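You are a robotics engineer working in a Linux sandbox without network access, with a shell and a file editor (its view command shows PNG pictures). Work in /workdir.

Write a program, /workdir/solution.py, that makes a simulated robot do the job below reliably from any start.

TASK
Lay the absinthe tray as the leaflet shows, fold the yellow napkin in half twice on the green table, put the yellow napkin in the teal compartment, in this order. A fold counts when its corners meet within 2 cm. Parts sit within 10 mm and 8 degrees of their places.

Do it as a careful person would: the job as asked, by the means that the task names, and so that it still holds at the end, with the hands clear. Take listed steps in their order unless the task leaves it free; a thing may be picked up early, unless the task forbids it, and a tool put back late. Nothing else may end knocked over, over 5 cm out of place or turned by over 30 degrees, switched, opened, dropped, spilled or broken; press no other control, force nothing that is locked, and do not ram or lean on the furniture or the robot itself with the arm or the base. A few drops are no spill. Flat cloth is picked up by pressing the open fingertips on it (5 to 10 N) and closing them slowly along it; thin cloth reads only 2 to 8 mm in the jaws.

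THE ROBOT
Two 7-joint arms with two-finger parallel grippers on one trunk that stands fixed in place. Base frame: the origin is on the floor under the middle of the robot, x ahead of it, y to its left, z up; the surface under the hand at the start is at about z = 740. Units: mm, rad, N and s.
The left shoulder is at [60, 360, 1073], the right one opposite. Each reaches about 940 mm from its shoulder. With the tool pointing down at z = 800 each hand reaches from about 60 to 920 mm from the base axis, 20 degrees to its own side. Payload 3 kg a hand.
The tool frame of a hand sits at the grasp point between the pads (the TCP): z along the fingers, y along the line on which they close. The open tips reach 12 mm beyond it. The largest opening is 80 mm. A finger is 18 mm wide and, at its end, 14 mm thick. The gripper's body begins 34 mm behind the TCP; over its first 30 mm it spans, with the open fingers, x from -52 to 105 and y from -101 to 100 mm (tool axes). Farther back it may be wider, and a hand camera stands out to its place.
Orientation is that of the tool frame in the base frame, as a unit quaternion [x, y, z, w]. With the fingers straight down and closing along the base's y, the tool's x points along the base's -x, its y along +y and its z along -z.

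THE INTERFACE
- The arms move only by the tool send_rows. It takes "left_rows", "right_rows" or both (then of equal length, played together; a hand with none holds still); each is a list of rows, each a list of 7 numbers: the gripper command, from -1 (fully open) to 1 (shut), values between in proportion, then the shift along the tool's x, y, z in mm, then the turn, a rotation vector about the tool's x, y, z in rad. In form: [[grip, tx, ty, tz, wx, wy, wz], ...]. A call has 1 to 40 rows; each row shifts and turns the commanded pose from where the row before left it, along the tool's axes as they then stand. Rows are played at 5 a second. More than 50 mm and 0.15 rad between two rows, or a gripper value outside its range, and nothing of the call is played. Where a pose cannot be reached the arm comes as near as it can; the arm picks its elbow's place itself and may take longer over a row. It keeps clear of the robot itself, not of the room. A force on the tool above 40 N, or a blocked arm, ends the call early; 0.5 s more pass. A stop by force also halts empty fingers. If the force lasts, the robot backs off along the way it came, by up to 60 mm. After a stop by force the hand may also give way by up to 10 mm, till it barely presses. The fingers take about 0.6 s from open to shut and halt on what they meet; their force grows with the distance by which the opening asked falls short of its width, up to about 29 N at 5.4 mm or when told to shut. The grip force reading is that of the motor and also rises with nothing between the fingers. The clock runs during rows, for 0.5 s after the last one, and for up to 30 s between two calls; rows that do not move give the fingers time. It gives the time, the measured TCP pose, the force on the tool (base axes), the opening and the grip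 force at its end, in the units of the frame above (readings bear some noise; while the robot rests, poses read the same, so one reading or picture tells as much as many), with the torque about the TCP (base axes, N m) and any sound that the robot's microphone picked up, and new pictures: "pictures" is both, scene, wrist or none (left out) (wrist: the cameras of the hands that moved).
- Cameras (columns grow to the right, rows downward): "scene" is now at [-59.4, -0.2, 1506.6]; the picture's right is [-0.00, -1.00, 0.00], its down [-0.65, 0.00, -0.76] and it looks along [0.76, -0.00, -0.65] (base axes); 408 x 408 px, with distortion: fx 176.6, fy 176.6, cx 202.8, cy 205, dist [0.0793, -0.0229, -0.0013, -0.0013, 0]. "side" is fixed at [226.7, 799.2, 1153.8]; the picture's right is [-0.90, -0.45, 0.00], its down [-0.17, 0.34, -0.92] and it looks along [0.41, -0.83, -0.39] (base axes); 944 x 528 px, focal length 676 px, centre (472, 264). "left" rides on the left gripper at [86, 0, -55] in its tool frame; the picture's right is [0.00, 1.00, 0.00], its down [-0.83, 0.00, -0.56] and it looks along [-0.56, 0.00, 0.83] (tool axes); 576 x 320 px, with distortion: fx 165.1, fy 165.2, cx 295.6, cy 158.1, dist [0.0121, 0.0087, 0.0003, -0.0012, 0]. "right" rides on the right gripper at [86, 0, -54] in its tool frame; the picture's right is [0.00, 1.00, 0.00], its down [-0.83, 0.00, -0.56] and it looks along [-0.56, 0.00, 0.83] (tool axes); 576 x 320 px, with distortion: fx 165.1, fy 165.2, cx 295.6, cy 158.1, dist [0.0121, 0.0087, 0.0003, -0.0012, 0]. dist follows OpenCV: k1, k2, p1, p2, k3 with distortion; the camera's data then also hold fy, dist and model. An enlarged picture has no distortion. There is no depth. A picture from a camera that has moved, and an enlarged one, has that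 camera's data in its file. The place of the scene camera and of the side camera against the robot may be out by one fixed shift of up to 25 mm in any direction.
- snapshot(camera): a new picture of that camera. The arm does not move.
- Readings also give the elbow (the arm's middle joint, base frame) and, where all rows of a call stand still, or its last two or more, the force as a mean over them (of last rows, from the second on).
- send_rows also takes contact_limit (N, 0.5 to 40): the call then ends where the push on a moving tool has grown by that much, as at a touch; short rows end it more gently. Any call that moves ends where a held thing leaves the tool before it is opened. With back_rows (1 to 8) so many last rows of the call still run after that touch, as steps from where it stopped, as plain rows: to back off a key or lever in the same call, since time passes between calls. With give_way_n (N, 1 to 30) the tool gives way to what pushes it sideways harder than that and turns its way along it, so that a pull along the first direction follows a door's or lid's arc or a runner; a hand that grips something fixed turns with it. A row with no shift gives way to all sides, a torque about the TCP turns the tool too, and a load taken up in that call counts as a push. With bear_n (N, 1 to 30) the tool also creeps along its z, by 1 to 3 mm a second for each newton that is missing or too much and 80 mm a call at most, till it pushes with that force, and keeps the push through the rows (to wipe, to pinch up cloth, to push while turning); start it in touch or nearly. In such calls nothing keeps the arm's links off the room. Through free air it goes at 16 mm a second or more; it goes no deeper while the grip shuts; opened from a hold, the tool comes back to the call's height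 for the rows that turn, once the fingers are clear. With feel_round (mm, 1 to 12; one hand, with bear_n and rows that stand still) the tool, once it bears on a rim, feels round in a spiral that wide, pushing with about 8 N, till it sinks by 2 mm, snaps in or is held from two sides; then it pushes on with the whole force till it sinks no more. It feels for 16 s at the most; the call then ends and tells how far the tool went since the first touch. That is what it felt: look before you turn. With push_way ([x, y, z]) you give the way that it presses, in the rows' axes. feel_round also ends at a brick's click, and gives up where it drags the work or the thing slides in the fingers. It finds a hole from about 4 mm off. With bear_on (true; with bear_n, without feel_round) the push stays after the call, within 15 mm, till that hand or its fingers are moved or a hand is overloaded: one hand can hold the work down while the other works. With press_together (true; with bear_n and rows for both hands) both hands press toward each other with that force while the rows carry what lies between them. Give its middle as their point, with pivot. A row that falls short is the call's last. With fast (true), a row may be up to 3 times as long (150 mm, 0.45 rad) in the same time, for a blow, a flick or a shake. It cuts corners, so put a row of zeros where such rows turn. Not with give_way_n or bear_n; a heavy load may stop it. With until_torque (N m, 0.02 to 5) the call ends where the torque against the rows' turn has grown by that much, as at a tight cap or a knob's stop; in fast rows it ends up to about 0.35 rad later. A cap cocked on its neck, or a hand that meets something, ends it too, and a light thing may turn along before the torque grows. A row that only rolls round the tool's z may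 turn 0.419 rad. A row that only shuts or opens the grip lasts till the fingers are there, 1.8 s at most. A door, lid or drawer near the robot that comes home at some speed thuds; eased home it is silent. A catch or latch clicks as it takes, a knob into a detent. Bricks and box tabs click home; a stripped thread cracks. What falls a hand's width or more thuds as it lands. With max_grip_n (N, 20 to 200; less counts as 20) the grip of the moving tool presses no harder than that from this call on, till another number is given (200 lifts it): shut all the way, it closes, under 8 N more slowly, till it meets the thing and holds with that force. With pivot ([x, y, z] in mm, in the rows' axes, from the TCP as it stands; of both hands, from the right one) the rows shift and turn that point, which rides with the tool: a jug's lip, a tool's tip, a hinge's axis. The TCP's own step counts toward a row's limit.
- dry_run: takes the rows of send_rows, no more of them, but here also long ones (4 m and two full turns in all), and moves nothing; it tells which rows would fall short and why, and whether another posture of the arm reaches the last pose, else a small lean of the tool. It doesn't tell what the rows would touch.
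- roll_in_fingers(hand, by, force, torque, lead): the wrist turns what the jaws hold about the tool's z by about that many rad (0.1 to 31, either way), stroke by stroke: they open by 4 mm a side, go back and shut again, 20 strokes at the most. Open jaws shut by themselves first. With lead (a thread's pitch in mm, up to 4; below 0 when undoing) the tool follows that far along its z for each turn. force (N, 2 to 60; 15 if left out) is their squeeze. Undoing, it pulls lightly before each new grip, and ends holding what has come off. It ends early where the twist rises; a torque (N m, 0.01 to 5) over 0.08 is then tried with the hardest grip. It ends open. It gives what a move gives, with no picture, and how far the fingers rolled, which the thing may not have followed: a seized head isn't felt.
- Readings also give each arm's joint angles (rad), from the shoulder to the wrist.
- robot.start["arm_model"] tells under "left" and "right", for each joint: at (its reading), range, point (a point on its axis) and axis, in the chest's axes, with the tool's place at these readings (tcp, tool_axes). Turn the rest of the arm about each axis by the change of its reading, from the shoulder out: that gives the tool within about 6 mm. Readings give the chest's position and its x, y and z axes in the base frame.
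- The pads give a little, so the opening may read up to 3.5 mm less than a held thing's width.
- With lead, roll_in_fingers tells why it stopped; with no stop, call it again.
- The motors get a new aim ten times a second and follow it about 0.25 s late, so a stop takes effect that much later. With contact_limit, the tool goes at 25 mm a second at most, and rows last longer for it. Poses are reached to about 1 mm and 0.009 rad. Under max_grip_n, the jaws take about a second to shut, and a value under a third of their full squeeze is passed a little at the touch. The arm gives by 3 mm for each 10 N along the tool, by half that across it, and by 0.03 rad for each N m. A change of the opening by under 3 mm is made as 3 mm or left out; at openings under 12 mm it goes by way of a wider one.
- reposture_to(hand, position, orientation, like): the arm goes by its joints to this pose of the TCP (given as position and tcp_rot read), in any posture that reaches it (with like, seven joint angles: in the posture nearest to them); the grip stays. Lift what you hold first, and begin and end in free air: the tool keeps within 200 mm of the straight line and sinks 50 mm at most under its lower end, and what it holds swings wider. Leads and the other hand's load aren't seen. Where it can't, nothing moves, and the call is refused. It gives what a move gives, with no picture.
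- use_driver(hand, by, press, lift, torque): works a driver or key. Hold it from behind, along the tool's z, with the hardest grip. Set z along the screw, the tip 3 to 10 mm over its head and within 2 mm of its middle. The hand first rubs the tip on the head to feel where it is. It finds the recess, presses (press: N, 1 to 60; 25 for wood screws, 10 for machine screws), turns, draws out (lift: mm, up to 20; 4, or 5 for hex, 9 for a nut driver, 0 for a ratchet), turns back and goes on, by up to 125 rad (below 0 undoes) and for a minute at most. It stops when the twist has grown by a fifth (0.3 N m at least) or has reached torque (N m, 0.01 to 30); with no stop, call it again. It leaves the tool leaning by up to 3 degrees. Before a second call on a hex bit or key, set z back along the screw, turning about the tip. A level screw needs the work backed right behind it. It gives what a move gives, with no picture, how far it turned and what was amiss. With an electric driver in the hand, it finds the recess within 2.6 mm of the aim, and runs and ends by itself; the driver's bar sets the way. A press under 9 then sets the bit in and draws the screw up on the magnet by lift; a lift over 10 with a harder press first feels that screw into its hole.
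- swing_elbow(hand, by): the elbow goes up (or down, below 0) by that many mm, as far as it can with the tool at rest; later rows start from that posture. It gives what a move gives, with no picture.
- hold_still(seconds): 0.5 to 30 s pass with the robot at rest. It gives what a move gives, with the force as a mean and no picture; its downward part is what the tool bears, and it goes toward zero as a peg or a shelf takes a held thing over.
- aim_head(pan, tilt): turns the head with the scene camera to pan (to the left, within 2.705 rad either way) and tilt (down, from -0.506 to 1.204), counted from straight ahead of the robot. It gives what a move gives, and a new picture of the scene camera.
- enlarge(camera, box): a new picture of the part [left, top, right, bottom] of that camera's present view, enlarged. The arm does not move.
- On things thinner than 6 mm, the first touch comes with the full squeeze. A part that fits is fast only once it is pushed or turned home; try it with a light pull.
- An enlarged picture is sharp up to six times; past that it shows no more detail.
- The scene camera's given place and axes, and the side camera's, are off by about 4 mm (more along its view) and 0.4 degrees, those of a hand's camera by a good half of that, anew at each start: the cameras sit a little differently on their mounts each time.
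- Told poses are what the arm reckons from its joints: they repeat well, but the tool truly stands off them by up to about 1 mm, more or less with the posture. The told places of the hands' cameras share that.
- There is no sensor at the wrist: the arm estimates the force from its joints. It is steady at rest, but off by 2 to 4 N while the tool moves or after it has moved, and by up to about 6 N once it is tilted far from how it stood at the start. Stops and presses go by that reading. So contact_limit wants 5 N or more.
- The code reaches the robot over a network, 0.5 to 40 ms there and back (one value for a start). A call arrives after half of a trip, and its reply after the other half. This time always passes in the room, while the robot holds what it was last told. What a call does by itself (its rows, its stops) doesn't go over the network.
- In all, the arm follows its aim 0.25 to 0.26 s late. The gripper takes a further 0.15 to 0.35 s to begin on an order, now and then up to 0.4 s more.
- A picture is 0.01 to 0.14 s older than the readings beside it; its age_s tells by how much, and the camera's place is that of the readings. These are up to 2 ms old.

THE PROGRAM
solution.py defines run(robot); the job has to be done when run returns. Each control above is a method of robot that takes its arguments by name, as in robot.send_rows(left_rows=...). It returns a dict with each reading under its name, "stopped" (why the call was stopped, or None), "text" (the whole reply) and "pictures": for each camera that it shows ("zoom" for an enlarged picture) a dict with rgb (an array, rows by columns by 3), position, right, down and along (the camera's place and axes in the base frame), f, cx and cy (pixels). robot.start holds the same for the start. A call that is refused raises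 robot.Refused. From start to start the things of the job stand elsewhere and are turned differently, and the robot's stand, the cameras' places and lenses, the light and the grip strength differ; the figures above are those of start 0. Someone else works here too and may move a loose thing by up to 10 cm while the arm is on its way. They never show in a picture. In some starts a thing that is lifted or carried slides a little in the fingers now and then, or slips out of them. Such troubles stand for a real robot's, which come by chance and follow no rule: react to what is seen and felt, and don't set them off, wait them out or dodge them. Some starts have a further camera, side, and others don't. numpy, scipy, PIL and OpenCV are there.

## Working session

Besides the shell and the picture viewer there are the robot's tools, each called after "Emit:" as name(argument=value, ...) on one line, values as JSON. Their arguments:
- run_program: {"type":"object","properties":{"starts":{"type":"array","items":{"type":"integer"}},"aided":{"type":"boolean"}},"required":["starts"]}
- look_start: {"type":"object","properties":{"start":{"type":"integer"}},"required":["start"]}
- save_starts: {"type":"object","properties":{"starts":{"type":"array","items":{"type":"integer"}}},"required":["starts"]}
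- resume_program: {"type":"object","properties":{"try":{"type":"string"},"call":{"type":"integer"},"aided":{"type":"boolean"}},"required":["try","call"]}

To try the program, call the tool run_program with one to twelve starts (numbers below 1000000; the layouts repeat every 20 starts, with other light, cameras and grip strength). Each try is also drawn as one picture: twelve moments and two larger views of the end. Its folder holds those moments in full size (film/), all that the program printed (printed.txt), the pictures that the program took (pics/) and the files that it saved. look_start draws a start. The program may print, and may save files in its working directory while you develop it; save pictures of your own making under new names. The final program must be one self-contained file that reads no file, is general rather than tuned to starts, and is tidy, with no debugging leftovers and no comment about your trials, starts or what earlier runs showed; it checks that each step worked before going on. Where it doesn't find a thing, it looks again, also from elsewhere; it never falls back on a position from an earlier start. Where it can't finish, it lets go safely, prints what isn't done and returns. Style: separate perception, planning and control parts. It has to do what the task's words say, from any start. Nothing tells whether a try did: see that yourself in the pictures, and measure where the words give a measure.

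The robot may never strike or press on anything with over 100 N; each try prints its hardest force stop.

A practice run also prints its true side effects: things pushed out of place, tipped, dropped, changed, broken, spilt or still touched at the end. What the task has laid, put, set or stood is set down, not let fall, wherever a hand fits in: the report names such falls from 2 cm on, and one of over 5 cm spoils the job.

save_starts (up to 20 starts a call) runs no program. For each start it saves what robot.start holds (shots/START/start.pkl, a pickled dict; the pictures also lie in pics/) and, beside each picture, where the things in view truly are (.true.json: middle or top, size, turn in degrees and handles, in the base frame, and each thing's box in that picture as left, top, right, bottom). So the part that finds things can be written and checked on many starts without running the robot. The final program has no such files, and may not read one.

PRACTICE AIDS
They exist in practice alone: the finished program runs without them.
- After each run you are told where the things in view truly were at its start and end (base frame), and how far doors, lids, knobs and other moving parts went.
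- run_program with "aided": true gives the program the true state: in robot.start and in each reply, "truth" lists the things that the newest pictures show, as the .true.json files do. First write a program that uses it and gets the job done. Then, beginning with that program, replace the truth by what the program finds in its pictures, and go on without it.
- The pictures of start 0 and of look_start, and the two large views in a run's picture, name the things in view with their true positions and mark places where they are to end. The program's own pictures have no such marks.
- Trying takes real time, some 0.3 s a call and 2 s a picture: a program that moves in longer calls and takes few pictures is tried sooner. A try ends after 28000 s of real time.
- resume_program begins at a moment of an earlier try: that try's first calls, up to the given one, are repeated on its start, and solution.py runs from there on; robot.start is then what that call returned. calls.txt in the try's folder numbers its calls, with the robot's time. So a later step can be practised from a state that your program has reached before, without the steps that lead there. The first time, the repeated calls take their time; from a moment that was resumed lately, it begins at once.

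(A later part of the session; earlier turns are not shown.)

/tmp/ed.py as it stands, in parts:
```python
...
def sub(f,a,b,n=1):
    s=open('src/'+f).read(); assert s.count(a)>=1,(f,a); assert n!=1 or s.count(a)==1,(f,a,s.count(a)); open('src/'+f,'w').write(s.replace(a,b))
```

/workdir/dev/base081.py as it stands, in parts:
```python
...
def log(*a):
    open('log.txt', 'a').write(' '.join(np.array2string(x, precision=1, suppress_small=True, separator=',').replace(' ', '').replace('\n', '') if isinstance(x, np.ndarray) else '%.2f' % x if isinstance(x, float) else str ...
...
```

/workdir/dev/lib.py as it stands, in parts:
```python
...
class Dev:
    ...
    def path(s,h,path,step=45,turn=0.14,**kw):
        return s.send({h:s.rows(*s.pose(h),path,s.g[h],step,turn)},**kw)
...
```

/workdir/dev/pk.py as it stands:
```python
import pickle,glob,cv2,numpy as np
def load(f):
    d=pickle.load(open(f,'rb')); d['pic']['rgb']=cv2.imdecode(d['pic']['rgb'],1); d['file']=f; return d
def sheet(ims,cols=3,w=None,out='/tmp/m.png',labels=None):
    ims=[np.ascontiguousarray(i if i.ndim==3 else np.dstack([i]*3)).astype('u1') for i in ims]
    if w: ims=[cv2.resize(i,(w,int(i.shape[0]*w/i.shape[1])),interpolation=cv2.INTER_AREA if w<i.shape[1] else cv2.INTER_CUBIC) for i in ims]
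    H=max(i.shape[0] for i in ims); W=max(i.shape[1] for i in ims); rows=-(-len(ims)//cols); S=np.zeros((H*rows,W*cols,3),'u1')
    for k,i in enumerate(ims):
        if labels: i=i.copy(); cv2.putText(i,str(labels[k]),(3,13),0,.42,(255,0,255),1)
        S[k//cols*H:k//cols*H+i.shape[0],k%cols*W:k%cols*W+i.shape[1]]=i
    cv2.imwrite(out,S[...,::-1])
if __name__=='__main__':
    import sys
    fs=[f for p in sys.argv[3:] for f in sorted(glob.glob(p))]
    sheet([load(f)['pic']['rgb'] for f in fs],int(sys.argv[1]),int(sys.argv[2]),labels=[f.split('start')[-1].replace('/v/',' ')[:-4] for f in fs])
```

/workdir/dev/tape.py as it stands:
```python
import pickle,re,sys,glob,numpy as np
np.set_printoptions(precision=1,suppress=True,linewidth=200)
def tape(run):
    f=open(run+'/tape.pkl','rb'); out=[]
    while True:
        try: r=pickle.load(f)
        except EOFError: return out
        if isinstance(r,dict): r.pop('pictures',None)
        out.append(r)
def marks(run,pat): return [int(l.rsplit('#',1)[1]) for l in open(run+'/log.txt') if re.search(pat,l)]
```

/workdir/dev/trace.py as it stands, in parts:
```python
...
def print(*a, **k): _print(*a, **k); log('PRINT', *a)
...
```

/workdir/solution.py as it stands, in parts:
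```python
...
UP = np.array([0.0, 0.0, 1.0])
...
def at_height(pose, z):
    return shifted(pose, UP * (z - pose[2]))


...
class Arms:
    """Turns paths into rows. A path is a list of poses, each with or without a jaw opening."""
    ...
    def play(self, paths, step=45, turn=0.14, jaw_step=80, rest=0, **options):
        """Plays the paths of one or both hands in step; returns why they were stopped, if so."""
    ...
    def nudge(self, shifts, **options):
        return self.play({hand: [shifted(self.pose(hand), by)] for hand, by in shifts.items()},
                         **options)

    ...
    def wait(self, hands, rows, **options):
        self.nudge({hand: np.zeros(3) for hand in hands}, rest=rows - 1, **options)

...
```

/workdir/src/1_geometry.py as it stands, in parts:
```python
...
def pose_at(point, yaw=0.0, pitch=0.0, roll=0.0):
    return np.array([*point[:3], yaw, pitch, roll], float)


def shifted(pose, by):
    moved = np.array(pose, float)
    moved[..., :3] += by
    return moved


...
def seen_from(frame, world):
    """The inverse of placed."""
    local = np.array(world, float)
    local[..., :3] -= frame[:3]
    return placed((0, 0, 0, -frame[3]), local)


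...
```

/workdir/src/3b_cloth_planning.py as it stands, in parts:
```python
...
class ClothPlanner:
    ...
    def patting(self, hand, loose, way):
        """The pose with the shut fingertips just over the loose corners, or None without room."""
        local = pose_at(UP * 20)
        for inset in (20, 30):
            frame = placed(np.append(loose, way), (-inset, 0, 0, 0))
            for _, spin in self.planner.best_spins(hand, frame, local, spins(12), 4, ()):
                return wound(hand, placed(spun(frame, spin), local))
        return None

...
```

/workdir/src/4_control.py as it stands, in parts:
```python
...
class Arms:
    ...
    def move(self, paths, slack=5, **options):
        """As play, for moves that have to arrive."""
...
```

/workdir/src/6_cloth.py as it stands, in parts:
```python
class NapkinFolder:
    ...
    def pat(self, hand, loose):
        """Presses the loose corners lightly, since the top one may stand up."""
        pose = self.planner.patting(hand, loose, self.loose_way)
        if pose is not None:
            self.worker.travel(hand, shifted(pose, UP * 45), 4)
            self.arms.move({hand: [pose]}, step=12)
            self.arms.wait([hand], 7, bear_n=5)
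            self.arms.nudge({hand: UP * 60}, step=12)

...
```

```bash
cd /workdir && python3 - <<'E'
import sys; sys.path.insert(0,'dev')
from pk import sheet
import cv2
fs=['runs/089_start1007/pics/%s_zoom.png'%n for n in ('259','260','281','287','295','297')]
sheet([cv2.imread(f)[...,::-1] for f in fs],3,600,labels=[f[-12:] for f in fs])
E
grep -h "NAP pat right" runs/08[78]_*/log.txt; python3 - <<'E'
import sys; sys.path.insert(0,'/workdir/dev')
import os; os.chdir('/workdir')
from tape import *
import glob,re
for d in sorted(glob.glob('runs/08[78]_*')):
    L=[l for l in open(d+'/log.txt') if 'NAP pat right' in l]
    if not L: continue
    n=int(L[0].split('#')[1]); t=tape(d)
    print(d[5:],[ (np.round(r['right_position'][2],1).item(), np.round(r['right_contact_force'][2],1).item(), (r['stopped'] or '')[:20]) for r in t[n+1:n+7] if isinstance(r,dict) and 'right_position' in r])
E
```

```text
NAP pat right [605.8,-271.4,766.,-0.1,0.,0.] tip err [2.7,1.] #251
NAP pat right [445.1,-378.5,766.,-1.1,0.,0.] tip err [-1.2,-5.] #269
NAP pat right [641.7,-310.,766.,3.,0.,0.] tip err [-1.9,-3.4] #297
NAP pat right [740.1,-158.4,766.,2.9,0.,0.] tip err [-3.9,0.8] #240
NAP pat right [659.5,-374.,766.,0.3,0.,0.] tip err [3.1,2.3] #271
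NAP pat right [644.,-281.2,766.,2.9,0.,0.] tip err [-1.2,-1.1] #248
NAP pat right [743.2,-389.,766.,-0.5,0.,0.] tip err [3.,1.] #265
NAP pat right [524.2,-420.2,766.,-1.,0.,0.] tip err [-1.8,-1.1] #369
NAP pat right [585.4,-372.5,766.,0.9,0.,0.] tip err [-2.3,3.] #245
NAP pat right [529.7,-233.7,766.,1.2,0.,0.] tip err [0.7,3.6] #249
NAP pat right [511.4,-492.4,766.,0.4,0.,0.] tip err [1.2,1.] #282
NAP pat right [752.8,-423.6,766.,0.5,0.,0.] tip err [-1.6,3.4] #314
NAP pat right [536.4,-466.9,766.,3.1,0.,0.] tip err [-3.8,-2.] #246
NAP pat right [746.9,-379.1,766.,-0.5,0.,0.] tip err [4.1,0.6] #299
NAP pat right [507.9,-265.4,766.,-0.,0.,0.] tip err [2.1,0.6] #234
NAP pat right [524.9,-412.6,766.,-1.,0.,0.] tip err [-0.8,-1.9] #273
087_start820 [(811.4, -2.0, ''), (766.3, -2.9, ''), (761.3, 3.1, ''), (817.7, -1.3, '')]
087_start821 [(810.9, 0.2, ''), (765.3, -0.9, ''), (761.9, 3.5, ''), (819.4, -1.5, '')]
087_start822 [(810.6, 1.0, ''), (810.6, -0.4, ''), (766.4, -0.5, ''), (761.5, 5.0, '')]
087_start826 [(811.2, -1.1, ''), (811.3, -0.5, ''), (766.9, 0.6, ''), (761.4, 5.5, '')]
087_start828 [(811.1, 0.5, ''), (765.6, 0.7, ''), (762.0, 3.9, ''), (820.3, -0.6, '')]
087_start829 [(811.1, -0.8, ''), (765.4, 0.3, ''), (761.6, 4.0, ''), (818.7, -2.0, '')]
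087_start835 [(810.8, -0.8, ''), (765.8, -0.2, ''), (761.4, 4.7, ''), (818.1, -0.7, '')]
087_start838 [(810.9, 0.4, ''), (810.9, -0.8, ''), (765.7, 0.6, ''), (762.1, 4.9, '')]
087_start839 [(811.2, 1.8, ''), (765.9, 2.7, ''), (762.2, 3.9, ''), (821.6, 1.5, '')]
088_start847 [(811.0, 0.5, ''), (766.3, 1.4, ''), (762.1, 4.3, ''), (820.9, 0.1, '')]
088_start850 [(811.5, 0.6, ''), (766.1, 1.4, ''), (761.6, 5.7, ''), (819.4, 0.6, '')]
088_start851 [(810.4, -1.1, ''), (766.0, -0.2, ''), (761.9, 5.0, ''), (818.9, 0.6, '')]
088_start852 [(810.3, 0.7, ''), (766.0, 0.1, ''), (761.6, 4.6, ''), (818.9, -1.3, '')]
088_start855 [(811.3, 1.1, ''), (765.9, 1.9, ''), (762.1, 4.2, ''), (820.1, -0.3, '')]
088_start856 [(811.1, -1.2, ''), (765.6, -0.6, ''), (761.1, 4.6, ''), (819.0, -1.5, '')]
088_start858 [(810.3, 0.6, ''), (765.9, 1.7, ''), (762.0, 5.4, ''), (820.5, 0.5, '')]
```

View /tmp/m.png

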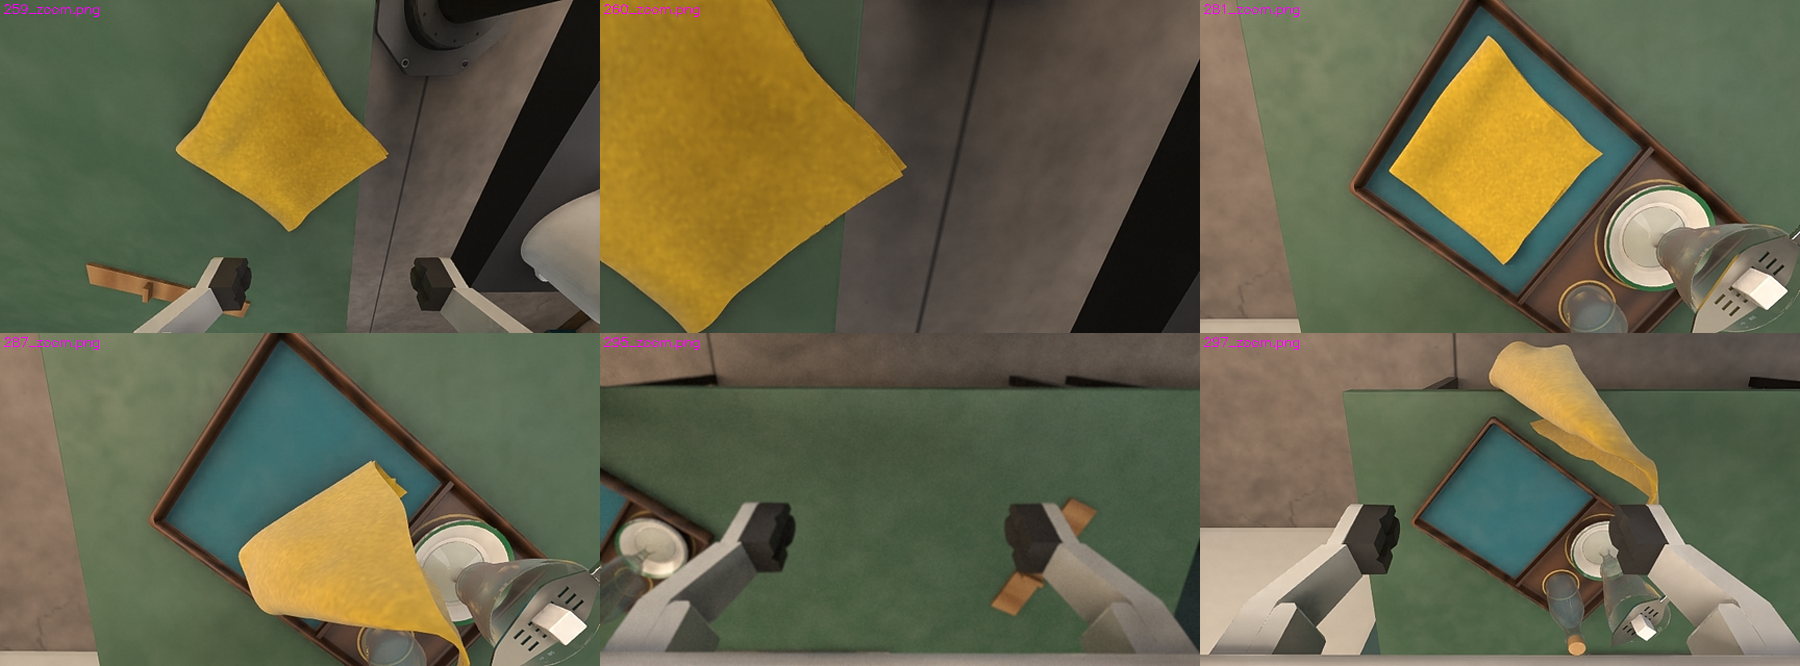

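```bash
cd /workdir && ls -t dev | head -40; cat dev/b.sh; for f in $(ls -t dev/*.py | head -8); do echo "## $f"; head -c 900 $f; done; grep -h "NAP end" runs/08[678]_*/log.txt | cut -d' ' -f4,7
```

```text
fake.py
trace.py
t_rect.py
t_cube.py
drift.py
z11.py
ed.py
t_held3.py
t_held2.py
z10.py
tl3.py
tl2.py
z9.py
t_re.py
t_edge.py
t_sp2.py
rel.py
rel.sh
base081.py
z8.py
tl.py
z7.py
z6.py
z5.py
z.py
y6.py
y5.py
z4.py
z3.py
z2.py
y4.py
zs.sh
z1.py
y3.py
ys.sh
y2.py
y1.py
y.py
x1.py
snap.py
#!/bin/bash
cd /workdir; cat src/0_head.py src/1_geometry.py src/2_perception.py src/3_planning.py src/3b_cloth_planning.py src/4_control.py src/5_task.py src/6_cloth.py "$@" > solution.py
## dev/fake.py
"""kinematic rehearsal of the whole program with a joint-level arm model"""
import sys,os,pickle,time; sys.path[:0]=['/workdir','/workdir/dev']; os.makedirs('/tmp/fake',exist_ok=True); os.chdir('/tmp/fake')
from solution import *
import solution
from tr import truth
np.set_printoptions(precision=2,suppress=True,linewidth=200)
class Chain:
    def __init__(s,m): s.at=np.array(m['at']); s.P=np.array(m['point'])+[0,0,1073]; s.A=np.array([unit(a) for a in m['axis']]); s.tcp=np.array(m['tcp'])+[0,0,1073]; s.R=np.array(m['tool_axes']).T; s.range=np.array(m['range'])
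    def fk(s,q):
        R=np.eye(3); t=np.zeros(3); P=[];A=[]
        for p,a,Ri in zip(s.P,s.A,Rotation.from_rotvec(s.A*(q-s.at)[:,None]).as_matrix()):
            P.append(R@p+t); A.append(R@a); t=t+R@(p-Ri@p); R=R@Ri
        x=R@s.tcp+t; P=np.array(P); A=np.array(A); s.pts=P
        return x,R@s.R,np.vstack([np.cross(A,x-P).T/1## dev/trace.py

# ---- dev tracing
import pickle, os, time, traceback
KEYS = dict(carafe='carafe', saucer='saucer', glass='glass', spoon='slotted spoon', cube='cube', rest='rest', tray='tray', leaflet='leaflet', table='table', napkin='napkin')
def log(*a):
    open('log.txt', 'a').write(' '.join(np.array2string(x, precision=1, suppress_small=True, separator=',').replace(' ', '').replace('\n', '') if isinstance(x, np.ndarray) else '%.2f' % x if isinstance(x, float) else str(x) for x in a) + ' #%d\n' % getattr(DEV, 'calls', 0))
def true_frames(truth):
    out = {}
    for t in truth or []:
        for k, e in KEYS.items():
            if not t['name'].endswith(e): continue
            if k == 'napkin': out[k] = np.array(t['own_corners']); out['napkin_c'] = np.array(t['centre']); continue
            if k == 'table': out[k] = np.array([t['top'][0] - 350, t['top'][1], 740, 0.]); continue
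            yaw = ## dev/t_rect.py
from t_held2 import *
np.set_printoptions(precision=0,suppress=True,linewidth=200)
for run in sorted(glob.glob('runs/08[3456]_*')):
    fs=sorted(glob.glob(run+'/v/*_lying.pkl'))
    if not fs or not glob.glob(run+'/v/007_survey.pkl'): continue
    C=cams(run); out=[]
    for f in fs:
        d=load(f); v=C[d['hand']].view(d['pic'],(d['pose'],d['opening'])); T=d['truth']
        c=np.array([*T['napkin_c'][:2],742.]); o=napkin_outline([v],c,280)
        if o is None: continue
        K=T['napkin']; S=max(np.linalg.norm(a-b) for a in K for b in K)
        s=sorted(cv2.minAreaRect(o[:,:2].astype('f4'))[1]); out.append('%.0fx%.0f'%tuple(s)+('(S%.0f)'%S if S<100 else ''))
    print(run[5:],*out)
## dev/t_cube.py
import sys,glob,os; sys.path[:0]=['/workdir/dev','/workdir']
from t_held2 import *
if not os.path.exists('/tmp/cubes.pkl'):
  D=[]
  for run in sorted(glob.glob('runs/08[146]_*')):
    try: C=cams(run)
    except Exception as e: continue
    for f in sorted(glob.glob(run+'/v/*find_cube.pkl')+glob.glob(run+'/v/*find_spoon.pkl')):
        d=load(f); T=d['truth']
        if T['spoon'][2]<860: continue
        pos=T['cube'][2]>860; v=C[d['hand']].view(d['pic'],(d['pose'],d['opening']))
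        G=T['cube'].copy() if pos else placed(T['spoon'],(25.3,0,0,0)); G[2]=880
        D.append((f[5:],pos,v,G))
  pickle.dump(D,open('/tmp/cubes.pkl','wb'))
D=pickle.load(open('/tmp/cubes.pkl','rb'))
if __name__=='__main__':
  V=dict(cur=MODELS['cube'],top=[Layer(16,[box(8,8)])])
  for k,m in V.items():
   for reach in (5,9):
    for cell in (.5,1):
      R=[(pos,search(m,[v],G+[1,-1,0,.0],reach,[-.1,0,.1],## dev/drift.py
import sys,glob; sys.path[:0]=['/workdir/dev','/workdir']
from tape import *
import pickle
for run in sorted(glob.glob(sys.argv[1])):
    T=tape(run); laid=marks(run,'LAID cube')
    if not laid: continue
    last={}; print('==',run,laid)
    for i,r in enumerate(T):
        if not isinstance(r,dict): continue
        for t in r.get('truth') or []:
            n=t['name'].split()[-1]
            if n in('cube','spoon','glass','carafe','saucer','tray'):
                c=np.array(t['centre'])
                if i>laid[0]-3 and n in last and np.linalg.norm(c-last[n][1])>1.5: print('  ',n,last[n][0],'->',i,c-last[n][1])
                last[n]=(i,c)
## dev/z11.py

def setup():
    def state(tag):
        DEV.tag = tag; DEV.w.eyes.head.look(placed(DEV.w.scene['tray'], COMPARTMENT), 400)
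        nap(tag, 'z', DEV.truth['napkin'][[0, 3, 2, 1], 2] - 746, 'centre', seen_from(DEV.truth['tray'], DEV.truth['napkin_c']) - COMPARTMENT)
    def touch(s, kind):
        arms = s.arms; C = DEV.truth['napkin']; way = bearing(C.mean(0) - DEV.truth['napkin_c']); tip = C[np.argmax(C @ heading(way))]
        frame = np.array([*tip[:2], 746, way]); at = placed(frame, (-20 if kind == 'pat' else -50, 0, 0, 0))
        opts = s.worker.planner.best_spins('right', at, pose_at((0, 0, 18)), spins(12), 4, ('tray',))
        if not opts: return log('NAP no', kind)
        pose = wound('right', placed(spun(at, opts[0][1]), pose_at((0, 0, 18))))
        s.worker.travel('right', shifted(pose, UP * 45), 4)
        arms.move({'right': [shifted(pose, UP * 2)]}, step=12)
        if## dev/ed.py
import re
def sub(f,a,b,n=1):
    s=open('src/'+f).read(); assert s.count(a)>=1,(f,a); assert n!=1 or s.count(a)==1,(f,a,s.count(a)); open('src/'+f,'w').write(s.replace(a,b))
## dev/t_held3.py
import sys,glob; sys.path[:0]=['/workdir/dev','/workdir']
from t_held2 import *
for run in sorted(glob.glob('runs/0[78][0-9]_*')):
    fs=sorted(glob.glob(run+'/v/*hover_glass.pkl'))
    if not fs: continue
    try: C=cams(run)
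    except Exception as e: continue
    for f in fs[:2]:
        d=load(f); v=C[d['hand']].view(d['pic'],(d['pose'],d['opening'])); T=d['truth']['spoon']; P=d['pose']
        raw=[t for t in d['raw'] if t['name'].endswith('slotted spoon')]
        yaw=np.pi if abs(wrap(P[3]-T[3]))>1.5 else 0
        held=min((g[1] for g in grasps('spoon',d['scene']['spoon'][2]>750,False)),key=lambda g:abs(g[3]-yaw)+abs(g[4]-P[4]))
        G=np.array([*P[:3]-placed((0,0,0,P[3]-yaw),held[:3]),P[3]-yaw])
        out=''
        for name,model in dict(all=MODELS['spoon'],edge=[Layer(2,[SPOON_OUTLINE])],neck=[Layer(2,[SPOON_OUTLINE[2:7],SPOON_OUTLINE[11:16]])]).items():
            best16.8 centre
24.0 centre
11.4 centre
11.2 centre
10.0 centre
16.9 centre
12.4 centre
9.8 centre
9.5 centre
14.1 centre
10.0 centre
21.3 [1.,2.,17.,1.]
14.1 [1.,3.,3.,1.]
12.7 [2.,3.,4.,1.]
12.2 [2.,3.,4.,1.]
20.1 [2.,3.,16.,1.]
12.1 [2.,3.,3.,1.]
10.3 [1.,3.,4.,1.]
10.7 [1.,3.,4.,1.]
10.3 [1.,2.,4.,1.]
10.8 [1.,3.,4.,1.]
9.0 [1.,2.,4.,1.]
8.2 [1.,2.,3.,1.]
11.6 [2.,3.,4.,1.]
11.4 [2.,3.,4.,1.]
9.2 [1.,3.,4.,1.]
10.2 [1.,3.,4.,1.]
17.8 [1.,2.,15.,1.]
10.8 [1.,2.,4.,1.]
12.1 [1.,2.,4.,1.]
12.1 [1.,2.,4.,1.]
10.6 [2.,2.,3.,1.]
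10.0 [2.,2.,3.,1.]
9.8 [1.,3.,4.,1.]
10.4 [1.,2.,4.,1.]
21.4 [1.,4.,10.,1.]
21.3 [1.,4.,7.,1.]
12.8 [2.,3.,4.,1.]
12.8 [2.,3.,4.,1.]
15.3 [1.,2.,9.,1.]
13.6 [1.,2.,5.,1.]
20.9 [1.,3.,18.,1.]
10.8 [2.,2.,4.,1.]
```

```bash
cd /workdir && cp solution.py old/sol_089.py && cat > dev/p1.py <<'E'

def run(robot):
    s = robot.start
    class R:
        start = dict(s); Refused = robot.Refused
        def __getattr__(self, n):
            def f(**k):
                r = getattr(robot, n)(**k)
                print(n, np.round(r['right_position'], 1), np.round(r['right_contact_force'], 1), r['right_opening'], r['stopped'], [t for t in r['text'].split('\n') if 'sound' in t or 'bear' in t][:2])
                return r
            return f
    arms = Arms.__new__(Arms); arms.robot = R(); arms.reading = s; arms.asked = dict(left=80, right=4)
    print(np.round(arms.pose('right'), 2), s['stopped'], s['right_opening'])
    def see():
        r = robot.snapshot(camera='right')
        for t in r.get('truth', []):
            if 'napkin' in t['name']: print(np.round(t['own_corners'], 1).tolist())
    see()
    pose = at_height(arms.pose('right'), 766)
    arms.play({'right': [pose]}, step=12); see()
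    arms.wait(['right'], 7, bear_n=5); see()
    arms.nudge({'right': UP * 60}, step=12); see()
E
bash dev/b.sh dev/p1.py
```

```text
(no output)
```

Emit:
resume_program(try="089_start1007", call=246, aided=true)

```text
start 1007: the program ran to its end; ended at 526 s after 7 calls; force stops 0; side effects: none; picture: runs/090_start1007/film.png
truly, at the start (base frame, mm): walnut serving tray middle [583.0, -261.0, 751.0], turned -38.0 degrees; corked water carafe middle [751.0, 308.0, 794.0], turned -127.0 degrees; green-rimmed saucer middle [449.0, 334.0, 749.0], turned 87.0 degrees; absinthe glass middle [599.0, 298.0, 803.0], turned 3.0 degrees; slotted spoon middle [633.0, 493.0, 760.0], turned 153.0 degrees; sugar cube middle [726.0, 194.0, 748.0], turned 96.0 degrees; yellow napkin middle [566.0, 104.0, 740.0], its own corners [[403.0, 254.0, 741.0], [416.0, -48.0, 741.0], [720.0, -41.0, 741.0], [706.0, 262.0, 741.0]], 100% lying open; green table top [720.0, 100.0, 740.0], turned -90.0 degrees; teal compartment top [543.0, -313.0, 746.0], turned -38.0 degrees; spoon rest middle [650.0, 484.0, 749.0], turned -117.0 degrees; leaflet middle [954.0, 15.0, 873.0], turned -91.0 degrees
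truly, at the end (base frame, mm): walnut serving tray middle [583.0, -261.0, 751.0], turned -38.0 degrees; corked water carafe middle [694.0, -217.0, 800.0], turned -135.0 degrees; green-rimmed saucer middle [615.0, -153.0, 755.0], turned -13.0 degrees; absinthe glass middle [614.0, -155.0, 814.0], turned -36.0 degrees; slotted spoon middle [595.0, -139.0, 880.0], turned 142.0 degrees; sugar cube middle [615.0, -155.0, 888.0], turned 52.0 degrees; yellow napkin middle [536.0, -313.0, 749.0], its own corners [[530.0, -210.0, 747.0], [531.0, -215.0, 748.0], [530.0, -222.0, 750.0], [535.0, -222.0, 747.0]], 28% lying open; green table top [720.0, 100.0, 740.0], turned -90.0 degrees; teal compartment top [543.0, -313.0, 746.0], turned -38.0 degrees
[ 532.3  -234.8   810.9     1.17    0.      0.  ] None 3.4
[[530.0, -210.0, 747.0], [530.0, -215.0, 748.0], [530.0, -223.0, 750.0], [535.0, -222.0, 747.0]]
send_rows [ 532.  -234.5  766.5] [0.9 1.  1. ] 3.4 None []
[[530.0, -210.0, 747.0], [530.0, -215.0, 748.0], [530.0, -223.0, 750.0], [535.0, -222.0, 747.0]]
send_rows [ 532.4 -234.6  761.9] [-0.1  1.1  7.2] 3.4 None []
[[531.0, -210.0, 747.0], [531.0, -215.0, 747.0], [531.0, -222.0, 748.0], [535.0, -222.0, 746.0]]
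send_rows [ 531.7 -234.5  819.5] [ 2.1  1.3 -0.2] 3.4 None []
[[530.0, -210.0, 747.0], [531.0, -215.0, 748.0], [530.0, -222.0, 750.0], [535.0, -222.0, 747.0]]
```

```bash
cd /workdir && cat > dev/p1.py <<'E'

def run(robot):
    s = robot.start
    arms = Arms.__new__(Arms); arms.robot = robot; arms.reading = s; arms.asked = dict(left=80, right=4)
    print(np.round(arms.pose('right'), 2), s['stopped'], s['right_opening'])
    def see(tag):
        r = robot.snapshot(camera='right')
        for t in r.get('truth', []):
            if 'napkin' in t['name']:
                C = np.array(t['own_corners']); print(tag, np.round(arms.pose('right')[2], 1), np.round(arms.reading['right_contact_force'][2], 1), 'S %.1f' % max(np.linalg.norm(a - b) for a in C for b in C), seen_from(arms.pose('right')[:4] * [1, 1, 0, 1] + [0, 0, 746, 0], C).round().tolist())
    see('start')
    top = arms.pose('right')
    for z in (768, 766, 765, 764, 763):
        arms.play({'right': [at_height(top, 772)]}, step=12)
        arms.play({'right': [at_height(top, z)]}, step=3, rest=4); see(z)
        arms.play({'right': [top]}, step=12, rest=5); see('  up')
E
bash dev/b.sh dev/p1.py; grep -n "NAP pat right" runs/088_start858/log.txt; sed -n 272,279p runs/088_start858/calls.txt
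```

```text
87:NAP pat right [524.9,-412.6,766.,-1.,0.,0.] tip err [-0.8,-1.9] #273
272 563.9 s enlarge
273 568.2 s send_rows
274 569.5 s send_rows
275 571.5 s send_rows
276 571.5 s enlarge
277 571.5 s enlarge
278 573.0 s send_rows
279 577.4 s send_rows
```

Emit:
resume_program(try="088_start858", call=274, aided=true)

```text
start 858: the program ran to its end; ended at 591 s after 26 calls; force stops 0; side effects: none; picture: runs/091_start858/film.png
truly, at the start (base frame, mm): walnut serving tray middle [584.0, -408.0, 751.0], turned -163.0 degrees; corked water carafe middle [656.0, 218.0, 794.0], turned 92.0 degrees; green-rimmed saucer middle [439.0, 247.0, 749.0], turned 176.0 degrees; absinthe glass middle [709.0, 380.0, 803.0], turned -34.0 degrees; slotted spoon middle [436.0, 395.0, 760.0], turned 161.0 degrees; sugar cube middle [531.0, 63.0, 749.0], turned 179.0 degrees; yellow napkin middle [516.0, 4.0, 740.0], its own corners [[353.0, 154.0, 741.0], [366.0, -148.0, 741.0], [670.0, -141.0, 741.0], [656.0, 162.0, 741.0]], 100% lying open; green table top [670.0, 0.0, 740.0], turned -90.0 degrees; teal compartment top [565.0, -345.0, 746.0], turned -163.0 degrees; leaflet middle [884.0, 79.0, 873.0], turned -87.0 degrees; spoon rest middle [454.0, 389.0, 749.0], turned -109.0 degrees
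truly, at the end (base frame, mm): walnut serving tray middle [584.0, -408.0, 751.0], turned -163.0 degrees; corked water carafe middle [556.0, -523.0, 800.0], turned 49.0 degrees; green-rimmed saucer middle [651.0, -496.0, 755.0], turned 39.0 degrees; absinthe glass middle [652.0, -495.0, 814.0], turned -103.0 degrees; slotted spoon middle [679.0, -486.0, 880.0], turned 18.0 degrees; sugar cube middle [654.0, -493.0, 888.0], turned 108.0 degrees; yellow napkin middle [566.0, -348.0, 749.0], its own corners [[512.0, -436.0, 748.0], [510.0, -428.0, 749.0], [516.0, -426.0, 750.0], [516.0, -426.0, 747.0]], 28% lying open; green table top [670.0, 0.0, 740.0], turned -90.0 degrees; teal compartment top [565.0, -345.0, 746.0], turned -163.0 degrees
[ 524.9  -412.9   766.3    -1.01   -0.     -0.  ] None 3.1
start 766.3 1.4 S 11.0 [[13.0, -23.0, 2.0], [5.0, -21.0, 3.0], [6.0, -15.0, 4.0], [6.0, -15.0, 1.0]]
768 768.4 1.1 S 11.0 [[12.0, -23.0, 2.0], [4.0, -21.0, 3.0], [6.0, -14.0, 4.0], [6.0, -14.0, 1.0]]
  up 766.1 1.2 S 11.0 [[13.0, -24.0, 2.0], [5.0, -21.0, 3.0], [7.0, -15.0, 4.0], [7.0, -15.0, 1.0]]
766 765.5 1.4 S 11.0 [[12.0, -23.0, 2.0], [5.0, -20.0, 3.0], [6.0, -14.0, 4.0], [6.0, -14.0, 1.0]]
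  up 766.7 0.8 S 11.0 [[12.0, -24.0, 2.0], [4.0, -21.0, 3.0], [6.0, -15.0, 4.0], [6.0, -15.0, 1.0]]
765 765.0 2.1 S 11.0 [[13.0, -23.0, 2.0], [5.0, -20.0, 3.0], [6.0, -14.0, 4.0], [6.0, -14.0, 1.0]]
  up 766.1 2.0 S 11.0 [[13.0, -23.0, 2.0], [5.0, -20.0, 3.0], [6.0, -14.0, 4.0], [6.0, -14.0, 1.0]]
764 764.5 3.0 S 11.0 [[12.0, -23.0, 2.0], [4.0, -21.0, 3.0], [6.0, -14.0, 4.0], [6.0, -14.0, 1.0]]
  up 766.0 2.0 S 11.0 [[12.0, -23.0, 2.0], [4.0, -21.0, 3.0], [6.0, -14.0, 4.0], [6.0, -14.0, 1.0]]
763 763.5 1.3 S 11.0 [[12.0, -23.0, 2.0], [5.0, -21.0, 2.0], [6.0, -15.0, 4.0], [6.0, -15.0, 1.0]]
  up 765.7 1.0 S 11.0 [[12.0, -23.0, 2.0], [5.0, -21.0, 3.0], [6.0, -15.0, 4.0], [6.0, -15.0, 1.0]]
```

```bash
cd /workdir && python3 - <<'E'
import sys; sys.path.insert(0,'dev')
from ed import sub
sub('6_cloth.py','''        """Presses the loose corners lightly, since the top one may stand up."""''','''        """Brushes down the top corner, which may stand up; pressed, it could catch on a finger."""''')
sub('6_cloth.py','''            self.arms.move({hand: [pose]}, step=12)
            self.arms.wait([hand], 7, bear_n=5)
''','''            self.arms.move({hand: [shifted(pose, UP * 9)]}, step=12)
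            self.arms.move({hand: [pose]}, step=3, rest=3)
''')
sub('3b_cloth_planning.py','local = pose_at(UP * 20)','local = pose_at(UP * 19.3)')
from pk import sheet
import cv2,glob
fs=sorted(glob.glob('runs/089_start1002/pics/*_zoom.png'))
fs=fs[-22:]
import json
sel=[f for f in fs]
sheet([cv2.imread(f)[...,::-1] for f in sel],5,380,labels=[f[-12:] for f in sel])
E
grep -n "def confirm" -B2 -A28 src/2_perception.py; grep -n "def locate" -A32 src/2_perception.py; grep -n "^FITS\|^LEAST\|^MIN" -A4 src/2_perception.py
```

```text
394-        return good
395-
396:    def confirm(self, name, views, frame, reach, swing=0.2, lenient=False):
397-        """Notes where a thing is, if it is seen within reach of a frame."""
398-        return self.accept(name, locate(name, views, frame, reach, swing), lenient)
399-
400-    def has_moved(self, hand, name):
401-        """Whether a thing fits a hand's view clearly better elsewhere than where it was."""
402-        views, frame = [self.look(hand, self.scene[name][:3], 1000)], self.scene[name]
403-        here, best = locate(name, views, frame, 6, 0.04), locate(name, views, frame, 110, 0.3)
404-        return best.fit > max(here.fit + 0.12, 0.6 * GOOD_FIT[name])
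405-
406-    def slide(self, hand, name, frame):
407-        """How far a part in the fingers is seen to have slid from a frame, along its length."""
408-        views, slides = [self.look(hand, frame[:3], 1000)], np.arange(-20, 21, 2)
409-        fits = [search(MODELS[name], views, placed(frame, (slide, 0, 0, 0)), 1, [0], 1).fit
410-                for slide in slides]
411-        return slides[np.argmax(fits + 0.06 * (slides == 0))]
412-
413-    def outline(self, hand, point, span):
414-        outline = napkin_outline([self.look(hand, point, span)], point, 0.65 * span)
415-        if outline is None:
416-            raise Trouble('the napkin is not in sight')
417-        return outline
418-
419-    def corner(self, hand, point, way):
420-        """The napkin's corner that points a given way, from near by."""
421-        return farthest(self.outline(hand, point, 160), way)
422-
423-    def measure_edge(self, hand, point):
424-        """Notes exactly where the table's front edge is, which passes near the point."""
203:def locate(name, views, frame, reach, swing):
204-    """The best match for a thing within a reach and a turn of a frame, coarse and then fine."""
205-    model, cell = MODELS[name], CELL.get(name, 2)
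206-    swing = min(swing, math.pi / SYMMETRY.get(name, 1)) * (SYMMETRY.get(name) != ROUND)
207-    cells = (cell, cell / 4)
208-    if name == 'cube' and on_glass(frame):  # against bright steel only the edges of its top tell
209-        model, cells, reach = model[1:2], cells[1:], min(reach, 9)
210-    for cell in cells:
211-        step = 1.2 * cell / max(map(extent, model))
212-        count = math.ceil(swing / step)
213-        match = search(model, views, frame, reach, step * np.arange(-count, count + 1), cell)
214-        frame, reach, swing = match.frame, np.minimum(reach, 2 * cell), min(swing, step)
215-    return match
216-
217-
218-def napkin_outline(views, centre, reach, cell=0.5):
219-    """The points round the largest yellow area near a centre and at its height."""
220-    patch = Patch(centre, reach, cell)
221-    plans = [view.plan(likeness('yellow', view.tints), patch) for view in views]
222-    vote = sum((yellow - 0.5) * clear for yellow, clear in plans)
223-    mask = (cv2.GaussianBlur(vote, (0, 0), 1.3) > 0.01).astype('u1')
224-    contours = cv2.findContours(mask, cv2.RETR_EXTERNAL, cv2.CHAIN_APPROX_NONE)[0]
225-    if not any(cv2.contourArea(contour) * cell ** 2 > 1500 for contour in contours):
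226-        return None
227-    columns, rows = max(contours, key=cv2.contourArea)[:, 0].T
228-    return patch.points(rows, columns)
229-
230-
231-def area(outline):
232-    return cv2.contourArea(outline[:, :2].astype('f4'))
233-
234-
235-def farthest(outline, way):
```

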